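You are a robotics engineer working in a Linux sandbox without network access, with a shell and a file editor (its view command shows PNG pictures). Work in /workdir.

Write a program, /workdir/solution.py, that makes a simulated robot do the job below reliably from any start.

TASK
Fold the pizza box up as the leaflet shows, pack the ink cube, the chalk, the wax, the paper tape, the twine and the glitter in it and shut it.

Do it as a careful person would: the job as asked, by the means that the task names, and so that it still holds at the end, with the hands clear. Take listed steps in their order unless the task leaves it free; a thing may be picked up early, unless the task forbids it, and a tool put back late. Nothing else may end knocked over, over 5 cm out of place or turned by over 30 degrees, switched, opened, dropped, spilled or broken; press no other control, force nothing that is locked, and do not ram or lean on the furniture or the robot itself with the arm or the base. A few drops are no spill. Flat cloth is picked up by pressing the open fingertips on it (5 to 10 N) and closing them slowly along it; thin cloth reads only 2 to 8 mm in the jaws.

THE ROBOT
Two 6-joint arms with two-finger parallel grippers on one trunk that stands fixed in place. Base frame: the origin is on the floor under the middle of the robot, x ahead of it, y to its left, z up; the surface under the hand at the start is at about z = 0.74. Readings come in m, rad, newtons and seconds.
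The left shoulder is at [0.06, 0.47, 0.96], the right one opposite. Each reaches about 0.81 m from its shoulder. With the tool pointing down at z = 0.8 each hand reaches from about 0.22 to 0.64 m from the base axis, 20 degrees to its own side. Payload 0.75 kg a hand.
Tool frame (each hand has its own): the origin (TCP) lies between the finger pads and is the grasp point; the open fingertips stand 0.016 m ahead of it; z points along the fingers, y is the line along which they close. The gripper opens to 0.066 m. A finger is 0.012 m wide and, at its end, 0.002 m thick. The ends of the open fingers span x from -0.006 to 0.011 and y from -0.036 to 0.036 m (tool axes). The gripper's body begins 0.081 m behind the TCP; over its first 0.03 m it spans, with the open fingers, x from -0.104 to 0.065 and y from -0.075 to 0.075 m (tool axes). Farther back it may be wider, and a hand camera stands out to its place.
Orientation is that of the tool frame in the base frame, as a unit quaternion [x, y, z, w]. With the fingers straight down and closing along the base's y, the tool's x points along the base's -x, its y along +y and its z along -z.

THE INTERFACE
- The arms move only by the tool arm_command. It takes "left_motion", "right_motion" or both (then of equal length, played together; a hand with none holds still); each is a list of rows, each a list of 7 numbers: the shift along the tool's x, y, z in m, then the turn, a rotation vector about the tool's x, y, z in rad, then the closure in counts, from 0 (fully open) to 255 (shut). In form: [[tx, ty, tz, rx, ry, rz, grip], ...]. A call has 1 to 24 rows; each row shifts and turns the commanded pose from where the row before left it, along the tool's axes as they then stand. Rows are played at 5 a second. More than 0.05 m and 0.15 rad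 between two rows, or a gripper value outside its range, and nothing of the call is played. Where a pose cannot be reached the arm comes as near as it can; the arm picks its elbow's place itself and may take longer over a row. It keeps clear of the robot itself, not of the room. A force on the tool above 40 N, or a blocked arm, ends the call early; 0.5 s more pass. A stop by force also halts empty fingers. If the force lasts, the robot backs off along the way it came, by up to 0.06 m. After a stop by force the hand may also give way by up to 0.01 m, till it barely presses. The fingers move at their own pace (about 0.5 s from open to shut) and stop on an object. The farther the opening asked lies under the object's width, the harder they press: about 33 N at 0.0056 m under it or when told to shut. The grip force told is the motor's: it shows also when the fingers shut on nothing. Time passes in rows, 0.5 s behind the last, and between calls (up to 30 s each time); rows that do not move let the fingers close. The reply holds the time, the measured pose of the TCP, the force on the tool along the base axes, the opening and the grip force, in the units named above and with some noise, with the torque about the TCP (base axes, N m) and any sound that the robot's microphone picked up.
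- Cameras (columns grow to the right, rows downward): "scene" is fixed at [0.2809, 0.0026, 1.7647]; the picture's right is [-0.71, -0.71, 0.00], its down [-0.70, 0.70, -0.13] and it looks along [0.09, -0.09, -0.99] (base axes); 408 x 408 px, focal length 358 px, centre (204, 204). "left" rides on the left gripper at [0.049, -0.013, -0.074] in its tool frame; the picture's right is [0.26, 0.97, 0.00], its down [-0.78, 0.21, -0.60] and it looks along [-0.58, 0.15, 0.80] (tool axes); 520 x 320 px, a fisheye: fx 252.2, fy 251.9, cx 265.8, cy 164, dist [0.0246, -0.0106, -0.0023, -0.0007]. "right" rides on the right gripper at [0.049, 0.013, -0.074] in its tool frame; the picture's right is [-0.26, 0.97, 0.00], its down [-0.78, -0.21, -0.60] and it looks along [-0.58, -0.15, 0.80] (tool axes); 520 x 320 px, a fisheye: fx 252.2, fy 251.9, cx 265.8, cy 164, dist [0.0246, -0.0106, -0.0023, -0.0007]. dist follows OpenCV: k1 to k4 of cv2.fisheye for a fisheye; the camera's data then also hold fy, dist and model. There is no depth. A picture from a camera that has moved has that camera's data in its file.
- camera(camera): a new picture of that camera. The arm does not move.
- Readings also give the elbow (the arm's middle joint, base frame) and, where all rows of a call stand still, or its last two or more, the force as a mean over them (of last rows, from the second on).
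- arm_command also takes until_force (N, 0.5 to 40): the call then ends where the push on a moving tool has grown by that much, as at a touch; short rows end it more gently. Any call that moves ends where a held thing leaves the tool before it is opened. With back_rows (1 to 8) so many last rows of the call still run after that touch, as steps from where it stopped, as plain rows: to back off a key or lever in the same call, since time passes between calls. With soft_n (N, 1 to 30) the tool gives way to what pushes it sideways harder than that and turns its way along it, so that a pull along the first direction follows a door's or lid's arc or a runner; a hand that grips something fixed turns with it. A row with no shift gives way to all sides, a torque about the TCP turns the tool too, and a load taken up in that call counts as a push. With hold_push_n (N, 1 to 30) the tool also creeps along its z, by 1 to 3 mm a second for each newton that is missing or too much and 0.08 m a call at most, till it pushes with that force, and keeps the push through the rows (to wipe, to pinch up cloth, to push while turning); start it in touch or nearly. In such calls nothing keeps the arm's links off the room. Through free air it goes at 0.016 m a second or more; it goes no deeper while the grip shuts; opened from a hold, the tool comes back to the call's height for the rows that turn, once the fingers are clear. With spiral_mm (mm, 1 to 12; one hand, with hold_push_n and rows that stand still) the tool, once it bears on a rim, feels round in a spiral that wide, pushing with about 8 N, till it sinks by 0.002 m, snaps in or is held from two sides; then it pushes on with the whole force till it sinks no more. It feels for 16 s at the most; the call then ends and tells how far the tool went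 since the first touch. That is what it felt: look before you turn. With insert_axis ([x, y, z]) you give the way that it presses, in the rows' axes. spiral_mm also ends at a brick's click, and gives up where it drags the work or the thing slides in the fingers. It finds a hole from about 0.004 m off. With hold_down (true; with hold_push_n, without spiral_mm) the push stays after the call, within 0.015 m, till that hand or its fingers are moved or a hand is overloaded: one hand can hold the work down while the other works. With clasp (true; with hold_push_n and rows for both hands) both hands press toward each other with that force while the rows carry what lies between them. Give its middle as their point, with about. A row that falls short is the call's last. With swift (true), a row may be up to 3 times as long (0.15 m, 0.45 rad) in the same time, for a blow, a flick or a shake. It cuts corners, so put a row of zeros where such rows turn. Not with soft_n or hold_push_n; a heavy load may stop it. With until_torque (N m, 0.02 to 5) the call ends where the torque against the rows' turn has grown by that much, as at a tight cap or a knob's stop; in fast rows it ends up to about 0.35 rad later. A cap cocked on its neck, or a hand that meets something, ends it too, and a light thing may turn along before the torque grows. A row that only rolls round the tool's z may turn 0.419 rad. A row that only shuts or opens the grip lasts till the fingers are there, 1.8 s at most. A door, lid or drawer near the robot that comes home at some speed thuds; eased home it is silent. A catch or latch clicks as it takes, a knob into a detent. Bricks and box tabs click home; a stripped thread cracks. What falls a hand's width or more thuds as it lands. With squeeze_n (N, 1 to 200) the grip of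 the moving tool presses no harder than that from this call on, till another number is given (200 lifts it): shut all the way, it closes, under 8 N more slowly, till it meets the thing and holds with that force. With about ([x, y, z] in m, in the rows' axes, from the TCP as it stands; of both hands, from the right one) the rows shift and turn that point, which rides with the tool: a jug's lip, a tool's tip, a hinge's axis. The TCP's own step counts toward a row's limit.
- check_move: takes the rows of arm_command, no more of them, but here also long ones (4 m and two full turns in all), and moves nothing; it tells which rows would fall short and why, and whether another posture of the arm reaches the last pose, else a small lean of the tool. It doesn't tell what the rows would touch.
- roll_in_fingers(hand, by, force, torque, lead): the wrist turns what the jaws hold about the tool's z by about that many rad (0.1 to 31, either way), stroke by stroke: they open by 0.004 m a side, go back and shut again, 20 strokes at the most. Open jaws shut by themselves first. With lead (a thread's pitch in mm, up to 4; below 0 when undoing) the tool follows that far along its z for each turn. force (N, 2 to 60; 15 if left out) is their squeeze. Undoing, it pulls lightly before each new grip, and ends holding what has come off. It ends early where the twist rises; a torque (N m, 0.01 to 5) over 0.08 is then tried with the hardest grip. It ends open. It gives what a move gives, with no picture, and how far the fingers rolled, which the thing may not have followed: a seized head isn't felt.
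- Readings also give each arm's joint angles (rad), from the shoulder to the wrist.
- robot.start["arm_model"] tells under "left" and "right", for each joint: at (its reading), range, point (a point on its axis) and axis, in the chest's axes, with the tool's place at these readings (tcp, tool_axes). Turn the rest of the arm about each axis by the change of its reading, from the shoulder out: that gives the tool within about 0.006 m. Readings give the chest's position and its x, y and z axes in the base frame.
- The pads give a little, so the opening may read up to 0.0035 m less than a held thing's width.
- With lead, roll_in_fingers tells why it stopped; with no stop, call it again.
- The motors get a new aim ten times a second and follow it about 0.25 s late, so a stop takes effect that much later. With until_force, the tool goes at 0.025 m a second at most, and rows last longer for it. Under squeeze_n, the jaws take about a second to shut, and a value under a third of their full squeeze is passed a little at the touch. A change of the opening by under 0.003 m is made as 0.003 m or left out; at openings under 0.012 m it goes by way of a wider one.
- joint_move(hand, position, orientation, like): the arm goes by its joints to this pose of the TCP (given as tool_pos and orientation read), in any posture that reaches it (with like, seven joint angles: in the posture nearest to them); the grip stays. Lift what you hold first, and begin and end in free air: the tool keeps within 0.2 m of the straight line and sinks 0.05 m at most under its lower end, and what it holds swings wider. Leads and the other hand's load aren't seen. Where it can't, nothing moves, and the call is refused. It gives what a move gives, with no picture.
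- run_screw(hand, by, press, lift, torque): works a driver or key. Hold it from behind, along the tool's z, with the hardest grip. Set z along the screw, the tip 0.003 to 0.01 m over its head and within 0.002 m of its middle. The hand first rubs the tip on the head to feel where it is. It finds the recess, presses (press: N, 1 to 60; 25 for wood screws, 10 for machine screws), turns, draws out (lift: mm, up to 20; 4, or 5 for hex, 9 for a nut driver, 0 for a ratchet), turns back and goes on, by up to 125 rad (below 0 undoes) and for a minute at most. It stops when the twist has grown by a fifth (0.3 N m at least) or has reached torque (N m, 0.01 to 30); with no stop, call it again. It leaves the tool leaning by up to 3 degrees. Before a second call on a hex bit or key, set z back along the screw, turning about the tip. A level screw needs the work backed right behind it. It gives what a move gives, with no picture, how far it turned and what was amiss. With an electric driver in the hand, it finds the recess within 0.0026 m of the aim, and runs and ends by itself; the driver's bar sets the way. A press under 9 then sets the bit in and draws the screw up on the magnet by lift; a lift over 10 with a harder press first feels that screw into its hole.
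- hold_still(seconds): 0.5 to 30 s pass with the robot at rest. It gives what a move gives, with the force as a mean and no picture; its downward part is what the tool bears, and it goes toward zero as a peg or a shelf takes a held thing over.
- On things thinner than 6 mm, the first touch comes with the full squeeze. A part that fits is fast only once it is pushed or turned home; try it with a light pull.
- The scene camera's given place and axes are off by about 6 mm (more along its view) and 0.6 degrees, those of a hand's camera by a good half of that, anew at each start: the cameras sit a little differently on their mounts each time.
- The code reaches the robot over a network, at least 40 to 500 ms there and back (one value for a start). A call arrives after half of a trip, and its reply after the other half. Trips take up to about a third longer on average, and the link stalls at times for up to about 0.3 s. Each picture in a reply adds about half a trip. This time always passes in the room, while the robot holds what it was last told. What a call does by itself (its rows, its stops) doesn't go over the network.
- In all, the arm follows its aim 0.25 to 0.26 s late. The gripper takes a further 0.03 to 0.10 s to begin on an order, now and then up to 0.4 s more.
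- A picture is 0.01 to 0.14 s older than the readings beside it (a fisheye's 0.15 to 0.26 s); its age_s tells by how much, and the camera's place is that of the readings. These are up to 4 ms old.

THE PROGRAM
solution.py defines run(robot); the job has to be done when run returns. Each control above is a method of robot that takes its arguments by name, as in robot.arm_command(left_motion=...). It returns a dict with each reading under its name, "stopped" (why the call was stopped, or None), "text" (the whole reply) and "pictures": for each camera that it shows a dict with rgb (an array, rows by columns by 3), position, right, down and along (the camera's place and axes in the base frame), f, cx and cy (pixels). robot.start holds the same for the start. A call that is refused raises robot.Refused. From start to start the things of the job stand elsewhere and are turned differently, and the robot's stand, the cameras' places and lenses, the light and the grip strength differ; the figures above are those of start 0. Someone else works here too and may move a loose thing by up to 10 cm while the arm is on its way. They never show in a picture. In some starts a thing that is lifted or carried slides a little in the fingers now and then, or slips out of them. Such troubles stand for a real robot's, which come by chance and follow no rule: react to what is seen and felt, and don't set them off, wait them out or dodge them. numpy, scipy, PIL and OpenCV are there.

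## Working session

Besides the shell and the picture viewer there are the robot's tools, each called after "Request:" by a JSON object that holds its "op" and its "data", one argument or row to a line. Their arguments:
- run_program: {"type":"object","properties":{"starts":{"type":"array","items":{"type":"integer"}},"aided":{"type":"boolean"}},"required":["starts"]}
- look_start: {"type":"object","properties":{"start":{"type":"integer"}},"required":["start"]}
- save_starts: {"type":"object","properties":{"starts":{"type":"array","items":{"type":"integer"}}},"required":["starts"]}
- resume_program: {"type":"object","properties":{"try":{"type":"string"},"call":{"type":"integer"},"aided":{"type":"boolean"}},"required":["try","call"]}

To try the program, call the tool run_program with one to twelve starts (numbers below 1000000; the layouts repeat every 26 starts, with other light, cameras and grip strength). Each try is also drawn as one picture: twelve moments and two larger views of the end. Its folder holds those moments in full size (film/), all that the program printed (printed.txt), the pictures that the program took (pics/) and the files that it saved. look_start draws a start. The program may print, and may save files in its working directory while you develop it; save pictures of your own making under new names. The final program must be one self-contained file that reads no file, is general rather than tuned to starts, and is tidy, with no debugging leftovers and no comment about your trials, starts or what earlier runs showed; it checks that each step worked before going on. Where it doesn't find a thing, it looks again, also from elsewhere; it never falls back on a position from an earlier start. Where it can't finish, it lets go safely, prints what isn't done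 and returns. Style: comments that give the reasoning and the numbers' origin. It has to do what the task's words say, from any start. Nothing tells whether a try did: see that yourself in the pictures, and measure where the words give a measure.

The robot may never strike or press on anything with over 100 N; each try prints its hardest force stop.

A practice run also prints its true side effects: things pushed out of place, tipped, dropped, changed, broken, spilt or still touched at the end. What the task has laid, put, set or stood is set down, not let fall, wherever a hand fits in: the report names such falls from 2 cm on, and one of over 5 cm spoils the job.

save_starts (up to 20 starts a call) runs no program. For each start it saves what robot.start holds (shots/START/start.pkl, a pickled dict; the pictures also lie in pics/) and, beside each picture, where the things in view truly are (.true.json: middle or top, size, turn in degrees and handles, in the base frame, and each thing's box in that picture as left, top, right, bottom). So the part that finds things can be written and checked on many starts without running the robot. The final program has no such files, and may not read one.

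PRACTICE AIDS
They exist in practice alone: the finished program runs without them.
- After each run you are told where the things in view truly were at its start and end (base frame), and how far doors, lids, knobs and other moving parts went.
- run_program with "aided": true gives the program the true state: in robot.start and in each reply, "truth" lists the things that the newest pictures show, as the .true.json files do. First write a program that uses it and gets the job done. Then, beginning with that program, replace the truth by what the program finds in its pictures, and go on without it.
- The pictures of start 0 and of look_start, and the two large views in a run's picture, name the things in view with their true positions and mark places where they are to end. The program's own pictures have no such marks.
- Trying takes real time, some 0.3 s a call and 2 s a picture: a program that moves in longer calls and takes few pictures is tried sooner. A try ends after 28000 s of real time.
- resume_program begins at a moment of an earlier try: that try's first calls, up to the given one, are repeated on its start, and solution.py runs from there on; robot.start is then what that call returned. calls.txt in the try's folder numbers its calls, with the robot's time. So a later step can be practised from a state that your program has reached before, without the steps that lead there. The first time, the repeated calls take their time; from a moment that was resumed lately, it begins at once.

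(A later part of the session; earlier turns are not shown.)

```bash
cd /workdir && awk '/== \[183\]/,/WITHDRAW/' runs/073_start0/log.txt | cut -c1-250; echo; grep -n "==" runs/073_start5/log.txt; awk '/roll the front/,/WITHDRAW/' runs/073_start5/log.txt | cut -c1-250 | head -60
```

```text
== [183] t=470 cpu=53 roll the front wall over and lock it
      [184] let_go l [41. 51. 48.] lag [ 3.  2. -1.] F [ 9. -8. -7.] o 0 | front=50 top=21 inner=4 s+=80 fe+=86 fe-=85 be-=85 [-3.4  1.5 -0.6]
[184] plan front right 0.89 st=-55 sw=-15 flip=1 up= end=90 [395.  22. -13.] [array([35., 30.,  4.]), array([-46.,  41.,  45.])] 1.9s
      [187] travel l [33. 57. 59.] lag [ 3. -1.  3.] F [ 1. -1. -8.] o 0 | front=50 top=21 inner=4 s+=80 fe+=86 be-=85 [-3.4  1.5 -0.6]
[188] look l [] True 0.91 err [-3.6  0.8 -0.5] front=50/46 top=21/31 inner=4/0 s+=80/82 fe+=86/86 be-=85/85
      [189] hold l [36. 28.  3.] lag [ 1. -2. -1.] F [ 4. -4. 22.] o 0 | front=50 top=21 s+=80 fe+=86 s-=80 be-=85 [-3.6  0.8 -0.5]
      [190] travel r [-122.  -47.   97.] lag [ 0.  3. -1.] F [-1. -4.  1.] o 0 | front=50 top=21 inner=4 s+=80 fe+=86 fe-=85 be-=85 [-3.6 -0.2 -0.5]
[192] look r [] True 0.97 err [-3.5 -0.7 -0.3] top=21/29 inner=4/0 s+=80/82 fe+=86/86 be+=85/85 fe-=85/85 be-=85/85
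      [193] roll_front r [-120.  -51.   59.] lag [ 1. -1.  0.] F [0. 2. 4.] o 0 | front=50 top=21 inner=4 s+=80 be+=85 fe-=85 be-=85 [-3.5 -0.7 -0.3]
      [194] roll_front r [-76. -50.  69.] lag [ 0.  0. -1.] F [ 4. 13. -3.] o 0 l [34. 29.  3.] lag [-1. -1. -1.] F [ 13. -11.  17.] o 0 | front=77 top=24 inner=4 s+=80 be+=85 s-=80 fe-=86 [-2.5 -1.7 -0.3]
      [195] roll_front r [-63. -51.  53.] lag [ 5. -1. -1.] F [0. 3. 7.] o 44 l [34. 29.  3.] lag [-1. -1. -1.] F [ 13. -11.  18.] o 0 | front=92 top=45 inner=12 s+=80 be+=85 s-=80 fe-=98 [-2.5 -1.7 -0.3]
      [196] roll_front r [-60. -51.  48.] lag [ 3. -1. -0.] F [-2. -4.  8.] o 44 l [33. 30.  3.] lag [-2. -1. -1.] F [10. -9. 17.] o 0 | front=92 top=52 inner=14 s+=80 be+=85 s-=80 fe-=101 [-1.5 -2.7 -0.3]
      [197] roll_front r [-59. -51.  42.] lag [ 2. -1. -0.] F [-3. -5. 10.] o 44 l [33. 30.  3.] lag [-2. -0. -1.] F [ 8. -8. 20.] o 0 | front=92 top=54 inner=24 s+=80 be+=85 s-=80 fe-=102 [-1.5 -2.7 -0.3]
      [198] roll_front r [-58. -51.  35.] lag [ 1. -1. -0.] F [-1. -3. 12.] o 44 l [33. 30.  3.] lag [-2. -0. -1.] F [ 3. -4. 19.] o 0 | front=92 top=50 inner=42 s+=80 be+=85 s-=80 fe-=101 [-1.5 -2.7 -0.3]
      [199] roll_front r [-61. -50.  26.] lag [-2. -0. -4.] F [-1. -5.  9.] o 42 l [33. 30.  3.] lag [-2. -0. -1.] F [-0. -2. 22.] o 0 | front=91 top=42 inner=76 s+=81 be+=85 s-=81 fe-=95 [-1.5 -2.7 -0.3]
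      [200] roll_front r [-62. -50.  28.] lag [-2. -0.  1.] F [-0. -3. -1.] o 36 l [33. 30.  3.] lag [-2. -0. -1.] F [ 6. -6. 20.] o 0 | front=87 top=45 inner=79 s+=82 be+=85 s-=82 fe-=90 [-1.5 -2.7 -0.3]
      [201] roll_front r [-61. -49.  26.] lag [-0.  1.  0.] F [-4. -8.  7.] o 30 l [33. 30.  3.] lag [-2. -0. -1.] F [-2. -1. 19.] o 0 | front=87 top=43 inner=92 s+=83 be+=85 s-=83 fe-=89 [-1.5 -2.7 -0.3]
      [202] roll_front r [-62. -48.  23.] lag [3. 2. 4.] F [ -7. -12.   9.] o 24 l [33. 30.  3.] lag [-2.  0. -1.] F [ 8. -8. 18.] o 0 | front=88 top=44 inner=102 s+=84 be+=85 s-=84 fe-=89 [-1.5 -2.7 -0.3]
      [203] let_go l [31. 57. 59.] lag [ 1. -1.  2.] F [10. -8. -6.] o 0 | front=88 top=44 inner=105 s+=84 be+=85 s-=84 fe-=89 [-1.5 -3.7 -0.3]
      [205] travel l [-45.  40.  66.] lag [ 1. -1.  1.] F [-5.  5.  3.] o 0 | front=90 top=44 inner=120 s+=86 fe+=90 be+=85 s-=86 fe-=90 [-3.5 -4.7 -0.3]
      [206] latch l [-45.  40.  46.] lag [ 1. -1.  1.] F [-2.  3.  6.] o 0 | front=90 top=44 inner=122 s+=86 fe+=90 be+=85 s-=86 fe-=90 [-3.5 -4.7 -0.3]
      [207] latch l [-47.  41.  43.] lag [-0. -0. -2.] F [-4.  2. 10.] o 0 | front=90 top=46 inner=122 s+=86 fe+=90 be+=85 s-=86 fe-=90 [-3.5 -4.7 -0.3]
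      [208] latch l [-46.  41.  42.] lag [ 1. -0. -3.] F [-2.  0. 18.] o 0 | front=90 top=51 inner=121 s+=87 fe+=90 be+=85 s-=87 fe-=90 [-3.5 -4.7 -0.3]
      [209] latch l [-46.  41.  41.] lag [ 1.  0. -4.] F [-1. -3. 22.] o 0 | front=91 top=58 inner=120 s+=87 fe+=90 be+=85 s-=87 fe-=90 [-3.5 -4.7 -0.3]
      [210] latch l [-46.  41.  41.] lag [ 1.  0. -4.] F [-1. -5. 27.] o 0 | front=91 top=60 inner=119 s+=87 fe+=90 be+=85 s-=87 fe-=90 [-3.5 -4.7 -0.3]
      [211] latch l [-45.  41.  41.] lag [ 1.  0. -4.] F [ 2. -6. 28.] o 0 | front=90 top=64 inner=116 s+=88 fe+=90 be+=85 s-=88 fe-=90 [-3.5 -4.7 -0.3]
   !! call 212 heard click, click
      [212] latch l [-47.  42.  39.] lag [-0.  1. -6.] F [-2. -6. 32.] o 0 | front=90 top=80 inner=100 s+=88 fe+=90 be+=85 s-=88 fe-=90 [-3.5 -5.7 -0.3]
      [213] latch r [-65. -46.  21.] lag [1. 4. 1.] F [ 0. -0.  3.] o 20 | front=90 top=86 inner=94 s+=89 fe+=90 be+=85 s-=89 fe-=90 [-3.5 -5.7 -0.3]
      [214] latch l [-47.  43.  38.] lag [-0.  2. -7.] F [-0. -6. 31.] o 0 | front=89 top=90 inner=90 s+=89 fe+=90 be+=85 s-=89 fe-=90 [-3.5 -6.7 -0.3]
      [215] latch l [-48.  39.  75.] lag [-2. -2.  0.] F [  5.  -4. -11.] o 0 | front=89 top=89 inner=90 s+=89 fe+=90 s-=89 fe-=90 be-=85 [-2.5 -6.7 -0.3]
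      [216] roll_front r [-63. -50.  78.] lag [ 2.  0. -1.] F [ 0.  1. -7.] o 66 | front=89 top=89 inner=90 s+=89 fe+=90 be+=85 s-=89 fe-=90 [-2.5 -6.7 -0.3]
[217] look r ['front', 'top', 'inner'] True 0.92 err [-4.   0.2 -0.3] front=89/90 top=89/21 inner=90/91 s+=89/89 fe+=90/90 s-=89/89 fe-=90/90 be-=85/85
PRINT roll the front wall over and lock it: not as it should be yet
[217] WITHDRAW 

1:== [0] t=0 cpu=1 find the box and the things
17:== [26] t=69 cpu=14 fold the side up on the right
44:== [53] t=133 cpu=17 fold the side up on the left
126:== [152] t=410 cpu=55 fold the front ear up on the right
138:== [165] t=451 cpu=57 fold the back ear up on the right
151:== [180] t=494 cpu=58 fold the front ear up on the left
164:== [196] t=545 cpu=60 fold the back ear up on the left
177:== [211] t=589 cpu=62 raise the front wall
211:== [249] t=690 cpu=78 roll the front wall over and lock it
== [249] t=690 cpu=78 roll the front wall over and lock it
      [250] let_go l [66. -6. 49.] lag [ 2.  1. -0.] F [ 9. -7. -7.] o 0 | front=52 top=19 be+=86 fe-=86 be-=86 [ 7.1 -1.7  0.1]
[250] plan front right 0.51 st=-55 sw=-15 flip=-1 up= end=90 [390.  16.  40.] [array([10., 30.,  4.]), array([-43.,  17.,  44.])] 1.4s
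      [253] travel l [26. 54. 58.] lag [-1.  2.  1.] F [ 9. -8. -6.] o 0 | front=52 top=19 s+=81 fe+=85 be+=86 be-=86 [ 7.1 -1.7  0.1]
[254] look l [] True 0.59 err [ 6.9 -1.6  0.1] front=52/30 top=19/55 s+=81/87 fe+=85/86 be+=86/86 be-=86/85
      [255] hold l [ 9. 32.  3.] lag [-1.  2. -1.] F [ 5. -6. 25.] o 0 | front=52 top=19 s+=81 fe+=85 be+=86 s-=81 be-=86 [ 6.9 -1.6  0.1]
      [256] travel r [-124.  -49.   91.] lag [ 0.  1. -2.] F [-6. -8.  2.] o 0 | front=52 top=19 s+=81 fe+=85 be+=86 fe-=86 [ 6.9 -1.6  0.1]
[258] look r [] True 0.97 err [ 6.9 -1.6  0.1] front=52/31 top=19/54 s+=81/87 fe+=85/86 be+=86/86 fe-=86/86
      [259] roll_front r [-123.  -48.   53.] lag [ 1.  2. -0.] F [0. 1. 4.] o 0 | front=52 top=19 s+=81 fe+=85 be+=86 fe-=86 [ 6.9 -2.6  0.1]
      [260] roll_front r [-78. -51.  64.] lag [ 2. -1. -2.] F [ 9.  8. -6.] o 2 l [ 9. 33.  3.] lag [-1.  3. -1.] F [ 10. -11.  17.] o 0 | front=79 top=22 inner=2 s+=81 fe+=87 be+=86 fe-=87 [ 6.9 -2.6  0.1]
      [261] roll_front r [-67. -51.  51.] lag [ 0. -1. -3.] F [-0. -1.  6.] o 44 l [ 9. 33.  3.] lag [-1.  3. -0.] F [ 6. -5. 19.] o 0 | front=93 top=43 inner=10 s+=81 fe+=108 be+=86 fe-=108 [ 6.9 -2.6 -0.9]
      [262] roll_front r [-64. -50.  44.] lag [-0. -0. -4.] F [-6. -8.  8.] o 44 l [ 9. 33.  3.] lag [-1.  3. -0.] F [ 4. -4. 19.] o 0 | front=93 top=58 inner=10 s+=81 fe+=109 be+=86 fe-=108 [ 6.9 -2.6 -0.9]
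      [263] roll_front r [-61. -50.  39.] lag [-1.  0. -3.] F [-7. -9. 12.] o 46 l [10. 34.  3.] lag [-0.  4. -1.] F [ 7. -6. 20.] o 0 | front=93 top=60 inner=20 s+=81 fe+=111 be+=86 s-=81 fe-=109 [ 6.9 -3.6 -0.9]
      [264] roll_front r [-59. -49.  36.] lag [0. 1. 1.] F [ -7. -10.  18.] o 43 l [10. 34.  3.] lag [-0.  4. -1.] F [ 4. -6. 21.] o 0 | front=93 top=57 inner=34 s+=82 fe+=110 be+=86 s-=82 fe-=108 [ 6.9 -4.6 -0.9]
      [265] roll_front r [-57. -49.  35.] lag [2. 1. 5.] F [-6. -8. 20.] o 41 l [10. 34.  3.] lag [-0.  4. -1.] F [ 1. -5. 19.] o 0 | front=92 top=57 inner=38 s+=83 fe+=110 be+=86 s-=83 fe-=108 [ 6.9 -4.6 -0.9]
      [266] roll_front r [-56. -49.  37.] lag [ 4.  1. 10.] F [-8. -9. 20.] o 36 l [10. 34.  3.] lag [-0.  4. -1.] F [ 1. -4. 20.] o 0 | front=92 top=56 inner=42 s+=84 fe+=109 be+=86 s-=84 fe-=107 [ 6.9 -4.6 -0.9]
      [267] roll_front r [-54. -49.  38.] lag [ 7.  1. 13.] F [-6. -6. 19.] o 31 l [10. 35.  3.] lag [-0.  4. -1.] F [ 3. -5. 20.] o 0 | front=92 top=55 inner=48 s+=85 fe+=108 be+=86 s-=85 fe-=106 [ 6.9 -4.6 -0.9]
      [268] roll_front r [-61. -50.  23.] lag [ 4. -0.  4.] F [-3. -2.  7.] o 18 l [10. 35.  3.] lag [-0.  5. -1.] F [ 7. -7. 19.] o 0 | front=88 top=71 inner=88 s+=87 be+=86 s-=87 fe-=89 [ 6.9 -4.6 -0.9]
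      [269] let_go l [26. 54. 59.] lag [-1.  2.  2.] F [ 7. -7. -7.] o 0 | front=88 top=71 inner=94 s+=87 be+=86 s-=87 fe-=89 [ 5.9 -5.6 -0.9]
      [271] travel l [-48.  17.  67.] lag [-4. -0.  3.] F [-2. 11.  4.] o 0 | front=90 top=70 inner=110 s+=88 fe+=90 s-=88 fe-=90 be-=86 [ 3.9 -6.6 -0.9]
      [272] latch l [-47.  18.  46.] lag [-3.  1.  3.] F [-3. 10.  5.] o 0 | front=90 top=70 inner=110 s+=88 fe+=90 s-=88 fe-=90 be-=86 [ 3.9 -6.6 -0.9]
      [273] latch l [-47.  18.  44.] lag [-4.  1.  0.] F [-2.  4. 11.] o 0 | front=90 top=70 inner=110 s+=88 fe+=90 s-=88 fe-=90 be-=86 [ 3.9 -6.6 -0.9]
      [274] latch l [-47.  18.  43.] lag [-3.  1. -1.] F [-2.  5. 22.] o 0 | front=90 top=78 inner=102 s+=88 fe+=90 s-=88 fe-=90 be-=86 [ 3.9 -6.6 -0.9]
   !! call 275 heard click, click
   !! call 275 left hand out of reach, approached as far as the arm can: row 1 (row 1: the arm would meet the robot's body; short by 0.005 m and 0.017 rad)
PRINT roll the front wall over and lock it: the move was stopped: out of reach
[275] WITHDRAW 
PRINT roll the front wall over and lock it: the move was stopped: out of reach
[311] WITHDRAW 
PRINT roll the front wall over and lock it: the move was stopped: out of reach
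[346] WITHDRAW 
PRINT roll the front wall over and lock it: the move was stopped: out of reach
[383] WITHDRAW 
PRINT roll the front wall over and lock it: the move was stopped: out of reach
[419] WITHDRAW 
PRINT Not done: roll the front wall over and lock it; fold the wing up on the right; fold the wing up on the left; fold the flap up; raise the back wall; make room for the lid; pack the ink cube; pack the chalk; pack the wax; pack the paper tape; pac
END 427 1134.7 120.840070576
```

```bash
cd /workdir && awk '/fold the side up on the/{c++} c>=2' runs/073_start5/log.txt | cut -c1-230 | head -70
```

```text
== [53] t=133 cpu=17 fold the side up on the left
      [54] let_go l [44. 58. 48.] lag [ 2.  0. -3.] F [ 7. -7. -8.] o 0 | s-=82 [ 8.2 -4.   0. ]
[54] slide [368. -42.  31.] by [  0. -15. -32.]
      [56] travel r [ -1. -90.  76.] lag [-1. -0.  0.] F [10. 10. -4.] o 66 | s-=82 [ 8.2 -4.   0. ]
[58] look r [] True 0.87 err [ 7.7 -3.1 -0. ] s-=82/81
      [59] slide r [  1. -90.  26.] lag [ 1. -0.  1.] F [2. 1. 4.] o 30 | s-=82 [ 7.7 -3.1 -0. ]
      [60] slide r [ -0. -89.  24.] lag [-0.  1. -1.] F [ 0. -1.  6.] o 2 | s-=81 [ 7.7 -3.1 -0. ]
      [61] slide r [-56. -92.  26.] lag [-1. -1.  1.] F [ 9.  8. -6.] o 2 | s-=81 [ 6.7 13.9 31. ]
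      [62] slide r [ -0. -91.  26.] lag [-0. -1.  0.] F [ 8.  8. -6.] o 30 | s-=81 [ 7.2 -1.  -1. ]
      [63] slide r [  2. -89.  76.] lag [2. 0. 0.] F [ 2.  1. -6.] o 66 | s-=81 [ 7.2 -1.  -1. ]
[64] look r [] True 0.90 err [ 6.8 -3.  -0.8] s-=81/81
[64] plan side+ left 1.21 st=0 sw=0 flip=1 up= end=144 [368. -59.  -1.] [array([ 0., -8.,  6.])] 11.1s
      [66] travel r [ -1. -49.  51.] lag [-1. -1. -0.] F [ 1. -0.  4.] o 0 | s-=81 [ 6.8 -3.  -0.8]
[67] look r [] True 0.66 err [ 6.6 -2.8 -0.8] s-=81/81
      [68] hold r [ 0. -8.  7.] lag [0. 0. 0.] F [-6. -9. 37.] o 0 | s-=81 [ 5.6 -2.8 -0.8]
      [69] travel l [ 0. 94. 43.] lag [ 0. -3. -0.] F [-7.  9.  2.] o 66 | s-=81 [ 5.6 -3.8 -0.8]
[71] look l [] True 0.98 err [ 6.3 -3.7 -0.8] s-=81/81
   !! call 72 arm_command stopped: stopped in row 15 (right hand): the force on the tool passed its limit at 40 N (the readings are from after the stop); the commanded pose is now the m
PRINT fold the side up on the left: the move was stopped: stopped in row 15 (right hand): the force on the tool passed its limit at 40 N (the readings are from after the stop); the commanded pose is now the measured one
[72] WITHDRAW 
      [73] withdraw l [ 5. 89.  5.] lag [ 0.  0. -0.] F [-0.  0. -0.] o 66 | s-=81 [4.3 3.3 1.2]
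      [74] withdraw l [ 4. 93. 67.] lag [-1.  2. -3.] F [ 2. -3. -7.] o 66 | s-=81 [4.3 3.3 1.2]
      [75] withdraw r [ 1. -9.  8.] lag [-0.  0. -0.] F [-0.  0. -1.] o 0 | s-=81 [4.3 3.3 1.2]
      [76] withdraw r [  0. -23.  64.] lag [-1. -0. -3.] F [ 6.  5. -8.] o 0 | s-=81 [4.3 3.3 1.2]
[83] survey [371. -65.  -2.] 0.99 [ 6.6 -3.4 -0.1] boards 2 leaflet [[649.0, -314.0], [692.0, 186.0]] ink c:0.79/8 chalk:0.84/9 wax:0.74/8 paper:0.87/7 twine:0.83/7 glitt:0.85/6 5.0s
      [84] travel l [-22. 120.  95.] lag [-1. -1.  1.] F [-5.  7.  2.] o 66 |  [ 6.6 -3.4 -0.1]
[85] look l ['side+'] True 0.92 err [ 6.5 -3.3 -0.2] 
[85] plan side+ left 1.21 st=0 sw=0 flip=-1 up= end=144 [370. -65.  -2.] [array([ 0., -8.,  6.])] 0.8s
      [87] travel r [ -0. -49.  52.] lag [-0. -0.  1.] F [-5. -4.  3.] o 0 | s-=81 [ 6.5 -3.3 -0.2]
[88] look r [] True 0.64 err [ 6.4 -3.1 -0.2] s-=81/81
      [89] hold r [ 1. -8.  7.] lag [0. 0. 1.] F [-5. -7. 39.] o 0 | s-=81 [ 6.4 -3.1 -0.2]
      [91] travel l [ 1. 94. 45.] lag [ 1. -3.  2.] F [-7.  9.  4.] o 66 | s-=81 [ 5.4 -3.1 -0.2]
[93] look l [] True 0.82 err [ 5.3 -3.1 -0.2] s-=81/81
      [94] catch_edge l [ 6. 89.  5.] lag [ 6. -3. -0.] F [ 0. 17. -5.] o 66 r [ 3. -9.  8.] lag [ 3. -1.  1.] F [ -6. -14.  25.] o 0 | s-=81 [ 3.3 -0.1  1.8]
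      [95] lift_edge l [ 8. 87.  8.] lag [ 8. -5.  0.] F [ -1.  16. -10.] o 66 r [  3. -10.   7.] lag [ 3. -1.  1.] F [ -4. -12.  22.] o 0 | s+=5 s-=81 [2.3 2.9 1.8]
      [96] lift_edge l [ 9. 86.  9.] lag [ 9. -6. -1.] F [ -0.  15. -10.] o 66 r [  3. -10.   7.] lag [ 3. -1.  1.] F [ -4. -11.  23.] o 0 | s+=7 s-=81 [2.3 2.9 1.8]
      [97] lift_edge l [ 9. 86. 10.] lag [ 9. -5. -3.] F [  4.  10. -11.] o 66 r [  4. -10.   7.] lag [ 3. -1.  1.] F [ -2. -12.  22.] o 0 | s+=8 s-=81 [2.3 2.9 1.8]
      [98] lift_edge l [ 9. 86. 14.] lag [ 9. -6. -1.] F [  2.  13. -11.] o 66 r [  4. -10.   7.] lag [ 3. -1.  1.] F [ -2. -12.  22.] o 0 | s+=15 s-=81 [2.3 3.9 2.8]
      [99] lift_edge l [ 9. 85. 15.] lag [ 9. -5. -3.] F [  3.  13. -10.] o 66 r [  4. -10.   7.] lag [ 3. -1.  1.] F [ -3. -13.  22.] o 0 | s+=16 s-=81 [2.3 3.9 2.8]
      [100] lift_edge l [ 9. 85. 17.] lag [ 9. -5. -3.] F [ 2. 11. -9.] o 66 r [  4. -10.   7.] lag [ 3. -1.  1.] F [ -1. -10.  20.] o 0 | s+=19 s-=81 [2.3 3.9 2.8]
      [101] lift_edge l [ 9. 84. 20.] lag [ 9. -5. -3.] F [ 1. 14. -7.] o 66 r [  4. -10.   7.] lag [ 3. -1.  1.] F [ -1. -10.  21.] o 0 | s+=24 s-=81 [2.3 3.9 2.8]
      [102] lift_edge l [-0. 95. 11.] lag [-0. -1. -0.] F [  9. -12.  -8.] o 66 r [  4. -10.   7.] lag [ 3. -1.  1.] F [ 1.  2. 24.] o 0 | s+=5 s-=81 [2.3 3.9 2.8]
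      [103] lift_edge l [ 1. 98. 44.] lag [1. 1. 1.] F [ 0. -1. -6.] o 66 | s+=5 s-=81 [2.3 3.9 2.8]
[103] lifted 22 s+=5 s-=81
[104] look l [] True 0.79 err [ 6.1 -2.7  0.2] s+=5/6 s-=81/81
      [106] bend_flap l [-7. 48. 28.] lag [ -7. -10.  -1.] F [-9. 14.  1.] o 24 r [ 1. -5.  7.] lag [ 5. -3.  1.] F [ 0. -4. 23.] o 0 | s+=44 s-=81 [ 4.1 -0.7  1.2]
      [107] bend_flap l [-7. 47. 27.] lag [-7. -9. -1.] F [-2.  4.  4.] o 24 r [ 1. -5.  7.] lag [ 5. -3.  1.] F [ 0. -4. 25.] o 0 | s+=44 s-=81 [ 4.1 -0.7  1.2]
      [109] bend_flap l [ 1. 87. 73.] lag [1. 0. 3.] F [ 2. -2. -6.] o 32 r [ 1. -5.  7.] lag [ 5. -3.  1.] F [ 4.  3. 25.] o 0 | s+=44 s-=81 [ 4.1 -0.7  1.2]
      [110] bend_flap l [ 2. 87. 74.] lag [ 2. -0.  4.] F [ 6. -7. -5.] o 66 | s+=44 s-=81 [ 4.1 -0.7  1.2]
[111] look l ['side+'] True 0.85 err [ 5.9 -3.1 -0.3] s+=44/44 s-=81/81
PRINT fold the side up on the left: not as it should be yet
[111] WITHDRAW 
      [112] withdraw l [-1. 88. 79.] lag [ 2. -1.  5.] F [ 2. -2. -5.] o 66 | s+=44 s-=81 [ 5.9 -3.1 -0.3]
      [114] withdraw r [-1. -4.  8.] lag [-1. -1.  1.] F [ 2.  3. -7.] o 0 | s+=44 s-=81 [ 6.9 -3.1 -0.3]
      [115] withdraw r [ -1. -16.  67.] lag [-1.  0. -0.] F [ 7.  6. -8.] o 0 | s+=44 s-=81 [ 6.9 -3.1 -0.3]
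[121] survey [376. -74.  -6.] 0.99 [ 6.7 -3.4 -0.2] boards 2 leaflet [[648.0, -316.0], [692.0, 185.0]] ink c:0.81/9 chalk:0.83/9 wax:0.74/8 paper:0.86/7 twine:0.83/7 glitt:0.85/6 5.1s
      [122] travel l [-23. 117.  96.] lag [-0. -3.  1.] F [-6.  8.  1.] o 66 | s+=44 s-=81 [ 6.7 -3.4 -0.2]
[123] look l ['side+'] True 0.98 err [ 6.6 -3.5 -0.2] s+=44/44 s-=81/81
[123] slide [376. -75.  -6.] by [ 0. 75.  8.]
      [126] travel r [  1. -89.  76.] lag [1. 1. 1.] F [-5. -5.  3.] o 66 | s-=81 [ 6.6 -3.5 -0.2]
[128] look r [] True 0.83 err [ 6.7 -3.3 -0.2] s-=81/81
      [129] slide r [ -1. -90.  26.] lag [-1.  0.  1.] F [2. 1. 4.] o 30 | s-=81 [ 6.7 -3.3 -0.2]
      [130] slide r [ -1. -90.  25.] lag [-1.  1. -0.] F [ 0. -1.  3.] o 2 | s-=80 [ 6.7 -4.3 -0.2]
      [131] slide r [  5. -14.  26.] lag [0. 1. 0.] F [-6. -9.  3.] o 2 | s-=80 [  5.7 -79.3  -8.2]
      [132] slide r [  0. -90.  26.] lag [-0.  1.  1.] F [-7. -7.  2.] o 30 | s-=80 [ 5.6 -3.5 -0.2]
      [133] slide r [  1. -88.  74.] lag [ 1.  2. -1.] F [ 2.  1. -7.] o 66 | s-=80 [ 5.6 -3.5 -0.2]
[134] look r [] True 0.83 err [ 6.6 -3.6 -0.4] s-=80/81
[134] plan side+ left 1.80 st=0 sw=0 flip=1 up= end=154 [377.   0.   2.] [array([ -0., -28.,   6.])] 10.4s
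      [135] travel r [  1. -68.  50.] lag [ 1.  1. -1.] F [2. 1. 3.] o 0 | s+=44 s-=80 [ 6.6 -3.6 -0.4]
[136] look r [] True 0.89 err [ 6.  -3.  -0.5] s+=44/44 s-=80/81
```

```bash
cd /workdir && awk '/call 275 heard/,/\[28[5-9]\]/' runs/073_start5/log.txt | cut -c1-230 | head -20; echo; grep -n -B3 -A14 "cannot reach" runs/073_start3/log.txt | cut -c1-230 | head -60; echo; grep -h " hold [lr]" runs/073_start*/log.txt | cut -c1-70 | head -50
```

```text
   !! call 275 heard click, click
   !! call 275 left hand out of reach, approached as far as the arm can: row 1 (row 1: the arm would meet the robot's body; short by 0.005 m and 0.017 rad)
PRINT roll the front wall over and lock it: the move was stopped: out of reach
[275] WITHDRAW 
      [276] withdraw l [-46.  18.  42.] lag [ 0.  0. -0.] F [-2. -1. 25.] o 0 | front=90 top=80 inner=100 s+=88 fe+=90 s-=88 fe-=90 be-=86 [ 3.9 -6.6 -0.9]
      [277] withdraw l [-45.  45.  61.] lag [ 14.  16. -38.] F [  2. -12.  -8.] o 0 | front=90 top=80 inner=100 s+=88 fe+=90 s-=88 fe-=90 be-=86 [  6.9 -10.6   0.1]
      [278] withdraw r [-61. -45.  20.] lag [ 1. -1. -1.] F [-8. -7.  2.] o 21 | front=89 top=79 inner=100 s+=88 fe+=90 s-=88 fe-=90 be-=86 [  6.9 -10.6   0.1]
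      [279] withdraw r [-61. -50.  84.] lag [ 2. -1. -1.] F [ 0.  1. -6.] o 21 | front=89 top=79 inner=100 s+=88 fe+=90 be+=86 s-=88 fe-=90 [  6.9 -10.6   0.1]
[285] survey [389.  25.  39.] 0.94 [ 6.4 -1.8 -0.8] boards 2 leaflet [[647.0, -313.0], [691.0, 186.0]] ink c:0.78/7 chalk:0.84/8 wax:0.73/8 paper:0.86/6 twine:0.83/5 glitt:0.85/5 4.9s

87-[107] look l [] True 0.86 err [-1.   0.6 -0. ] s+=81/81 be+=-3/0 s-=78/76
88-      [108] fold_ear l [96. 93. 18.] lag [-4. -1. -5.] F [ 9. -9.  2.] o 2 | s+=70 s-=78 [-1.   0.6 -0. ]
89-      [109] fold_ear l [37. 81. 24.] lag [ 2.  3. -5.] F [ 17. -19. -11.] o 3 | s+=66 fe+=86 be+=151 s-=78 [-1.  -0.4 -0. ]
90:PRINT fold the back ear up on the left: the left hand cannot reach [ 0.4 -0.   0.8]
91-[110] WITHDRAW 
92-      [111] withdraw l [37. 81. 24.] lag [ 1. -0. -0.] F [ 4. -4.  3.] o 15 | s+=58 fe+=86 be+=140 s-=78 [ 0.  -0.4 -1. ]
93-      [112] withdraw l [38. 89. 88.] lag [ 1.  1. -0.] F [ 2. -3. -7.] o 15 | s+=65 be+=85 s-=78 [ 0.  -0.4 -1. ]
94-      [113] withdraw r [ -1. -34.   4.] lag [-0. -0.  1.] F [ 5.  3. -2.] o 0 | s+=65 be+=85 s-=78 [ 0.  -0.4 -1. ]
95-      [114] withdraw r [ -2. -44.  65.] lag [-1. -0. -1.] F [ 7.  7. -8.] o 0 | s+=65 fe+=86 be+=85 s-=78 [ 0.   0.6 -1. ]
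96-[119] survey [352. -82.  -5.] 0.87 [-1.8  0.8 -0.3] boards 2 leaflet [[637.0, -244.0], [722.0, 240.0]] ink c:0.69/2 chalk:0.73/2 wax:0.39/5 paper:0.51/1 twine:0.79/1 glitt:0.74/3 5.3s
97-      [120] travel r [ 54.  45. 100.] lag [-3.  3.  1.] F [ -8. -10.   2.] o 66 | s+=65 fe+=86 be+=85 s-=78 [-1.8  0.8 -0.3]
98-[121] look r ['back ear+'] False 0.72 err [-1.8  0.8 -0.3] s+=65/81 fe+=86/86 be+=85/0 s-=78/76
99-      [122] travel r [ 83.  47. 104.] lag [-1.  1.  1.] F [ -8. -10.   0.] o 66 | s+=65 fe+=86 be+=85 s-=78 [-1.8  0.8 -0.3]
100-[123] look r ['back ear+'] True 0.60 err [-1.6  0.9 -0.4] s+=65/81 fe+=86/86 be+=85/83 s-=78/76
101-== [123] t=310 cpu=26 fold the front ear up on the right
102-[123] plan front ear- right 0.68 st=0 sw=0 flip=-1 up=78 end=151 [352. -82.  -5.] [array([25., 35.,  5.])] 0.3s
103-      [126] travel l [23. 61. 58.] lag [-3. -2. -0.] F [-8. 10.  4.] o 0 | s+=65 fe+=86 be+=85 s-=78 [-1.6  0.9 -0.4]
104-[127] look l [] True 0.66 err [-1.4  0.5 -0.4] s+=65/81 fe+=86/86 be+=85/82 s-=78/76

      [29] hold r [  1. -25.   7.] lag [1. 3. 0.] F [ 1.  2. 30.] o 0 
      [58] hold l [-26.   7.   8.] lag [-1. -1.  1.] F [ 1. -0. 30.] o
      [87] hold r [ -2. -32.   3.] lag [-2.  3. -1.] F [-1. -1. 27.] o
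      [103] hold r [ -0. -34.   3.] lag [-0.  1. -1.] F [ 4.  2. 26.] 
      [118] hold l [-1.  5.  3.] lag [-1. -0. -2.] F [ 2.  0. 28.] o 0
      [134] hold l [0. 4. 3.] lag [ 0. -1. -1.] F [ 2. -2. 26.] o 0 | 
      [158] hold l [46. 13.  3.] lag [-0. -2. -1.] F [ 8. -6. 25.] o 0
      [189] hold l [36. 28.  3.] lag [ 1. -2. -1.] F [ 4. -4. 22.] o 0
      [231] hold l [10. 27.  5.] lag [-1. -3. -0.] F [ 2. -1. 25.] o 0
      [271] hold l [37. 27.  5.] lag [ 2. -3. -0.] F [ 9. -7. 29.] o 0
      [310] hold l [11. 30.  5.] lag [ 1. -0. -0.] F [ 7. -5. 26.] o 0
      [352] hold l [10. 29.  6.] lag [ 0. -1.  0.] F [-2.  0. 27.] o 0
      [30] hold l [-1. 28.  7.] lag [-1. -0.  1.] F [-3.  4. 37.] o 0 
      [73] hold r [-1. -8.  7.] lag [-1.  0.  1.] F [-2. -5. 35.] o 0 
      [101] hold l [ 1. 33.  3.] lag [ 1. -2. -1.] F [ 2. -2. 27.] o 0
      [117] hold l [ 1. 33.  3.] lag [ 1. -2. -1.] F [ 2. -1. 32.] o 0
      [131] hold r [ -1. -37.   3.] lag [-1. -2. -0.] F [ 1. -2. 31.] 
      [147] hold r [-1. -5.  4.] lag [-1.  0. -1.] F [-4. -4. 35.] o 0
      [172] hold l [48. 17.  5.] lag [ 2. -3. -1.] F [ 6. -2. 31.] o 0
      [203] hold l [36. -2.  2.] lag [ 1. -2. -2.] F [-2.  2. 31.] o 0
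      [247] hold l [37. -3.  3.] lag [ 2. -3. -1.] F [-2.  2. 31.] o 0
      [288] hold l [35. -1.  3.] lag [-0. -1. -1.] F [ 3. -2. 27.] o 0
      [330] hold l [37. -1.  3.] lag [ 2. -2. -1.] F [10. -6. 27.] o 0
      [372] hold l [11. 30.  5.] lag [ 1.  0. -0.] F [ 1. -0. 29.] o 0
      [29] hold r [  0. -28.   7.] lag [1. 1. 1.] F [-3. -1. 34.] o 0 
      [59] hold l [-2.  7.  7.] lag [-2. -1.  1.] F [ 1. -1. 26.] o 0 
      [87] hold r [  0. -34.   3.] lag [ 0.  1. -1.] F [-2. -2. 26.] o
      [103] hold r [ -1. -35.   3.] lag [-1.  0. -1.] F [ 4.  2. 26.] 
      [128] hold l [24. 33.  6.] lag [-1. -2.  0.] F [-4.  3. 28.] o 0
      [144] hold l [-2. 33.  3.] lag [-2. -2. -1.] F [-5.  5. 28.] o 0
      [182] hold r [42.  1.  4.] lag [-4.  0. -2.] F [ 1.  2. 24.] o 0
      [221] hold r [ 6. -5.  5.] lag [ 0. -0. -2.] F [-0. -3. 31.] o 0
      [260] hold r [ 5. -3.  5.] lag [-1.  2. -1.] F [-3. -2. 29.] o 0
      [278] hold r [  8. -29.   0.] lag [-2.  1. -3.] F [ 2. -0. 27.] 
      [294] hold r [ 10. -29.   0.] lag [ 0.  1. -4.] F [ 2.  1. 23.] 
      [335] hold r [  9. -30.   2.] lag [-1.  0. -2.] F [ 4.  3. 23.] 
      [396] hold r [33. 29.  2.] lag [-2. -1. -5.] F [ 2.  2. 26.] o 0
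      [29] hold l [21. 26.  7.] lag [ 1. -2.  1.] F [-0.  2. 33.] o 0 
      [68] hold r [ 0. -8.  7.] lag [0. 0. 0.] F [-6. -9. 37.] o 0 | s
      [89] hold r [ 1. -8.  7.] lag [0. 0. 1.] F [-5. -7. 39.] o 0 | s
      [137] hold r [  1. -26.   7.] lag [1. 2. 0.] F [ 2.  1. 31.] o 0
      [155] hold l [0. 5. 4.] lag [ 0.  0. -1.] F [-2. -1. 29.] o 0 | 
      [171] hold l [-1.  5.  4.] lag [-1.  0. -1.] F [-1.  3. 30.] o 0
      [186] hold r [-1. -4.  3.] lag [-1.  1. -1.] F [-3. -2. 29.] o 0
      [202] hold r [ -2. -33.   4.] lag [-2.  2.  0.] F [ 2.  0. 30.] 
      [225] hold l [ 45. -34.   3.] lag [-1.  1. -1.] F [ 1.  0. 29.] 
      [255] hold l [ 9. 32.  3.] lag [-1.  2. -1.] F [ 5. -6. 25.] o 0
      [291] hold l [11. 30.  5.] lag [ 1. -0.  1.] F [ 4. -2. 28.] o 0
      [327] hold l [10. 29.  5.] lag [ 0. -1.  1.] F [-1.  3. 33.] o 0
      [362] hold l [12. -1.  8.] lag [ 2. -1.  2.] F [ 1.  2. 35.] o 0
```

```bash
cd /workdir && grep -n "!!" runs/073_start3/log.txt | cut -c1-330; grep -h "stopped" runs/0[4-7]*/log.txt runs/0[4-7]*/printed.txt 2>/dev/null | grep -v "passed its limit" | cut -c1-300 | sort | uniq -c | sort -rn | head; cat runs/073_start5/calls.txt | sed -n 270,280p | cut -c1-300
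```

```text
268:   !! call 319 arm_command stopped: stopped in row 3 (right hand): the force on the tool passed its limit at 42 N (the readings are from after the stop); the commanded pose is now the me
358:   !! call 421 arm_command stopped: stopped in row 2 (right hand): the force on the tool passed its limit at 44 N (the readings are from after the stop); the commanded pose is now the me
364:   !! call 427 heard thud
      5 roll the front wall over and lock it: the move was stopped: out of reach
      5 PRINT roll the front wall over and lock it: the move was stopped: out of reach
      5     raise Failed(f"the move was stopped: {reply['stopped'] or 'out of reach'}")
      4     raise (Slipped if "left the tool" in why else Failed)(f"the move was stopped: {why}")
      2 devsol.Failed: the move was stopped: out of reach
      1 devsol.Slipped: the move was stopped: stopped in row 1 (left hand): the held thing left the tool; the commanded pose is now the measured one
      1 devsol.Failed: the move was stopped: stopped in row 4 (left hand): the held thing left the tool; the commanded pose is now the measured one
      1    !! call 198 arm_command stopped: stopped in row 3 (left hand): the held thing left the tool; the commanded pose is now the measured one
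      1    !! call 195 arm_command stopped: stopped in row 1 (left hand): the held thing left the tool; the commanded pose is now the measured one
      1    !! call 194 arm_command stopped: stopped in row 5 (left hand): the held thing left the tool; the commanded pose is now the measured one
270 741.0 s arm_command
271 743.7 s arm_command
272 745.6 s arm_command
273 747.0 s arm_command
274 748.4 s arm_command
275 749.6 s arm_command
276 751.3 s arm_command
277 753.5 s arm_command
278 755.2 s arm_command
279 757.5 s arm_command
280 763.2 s arm_command
```

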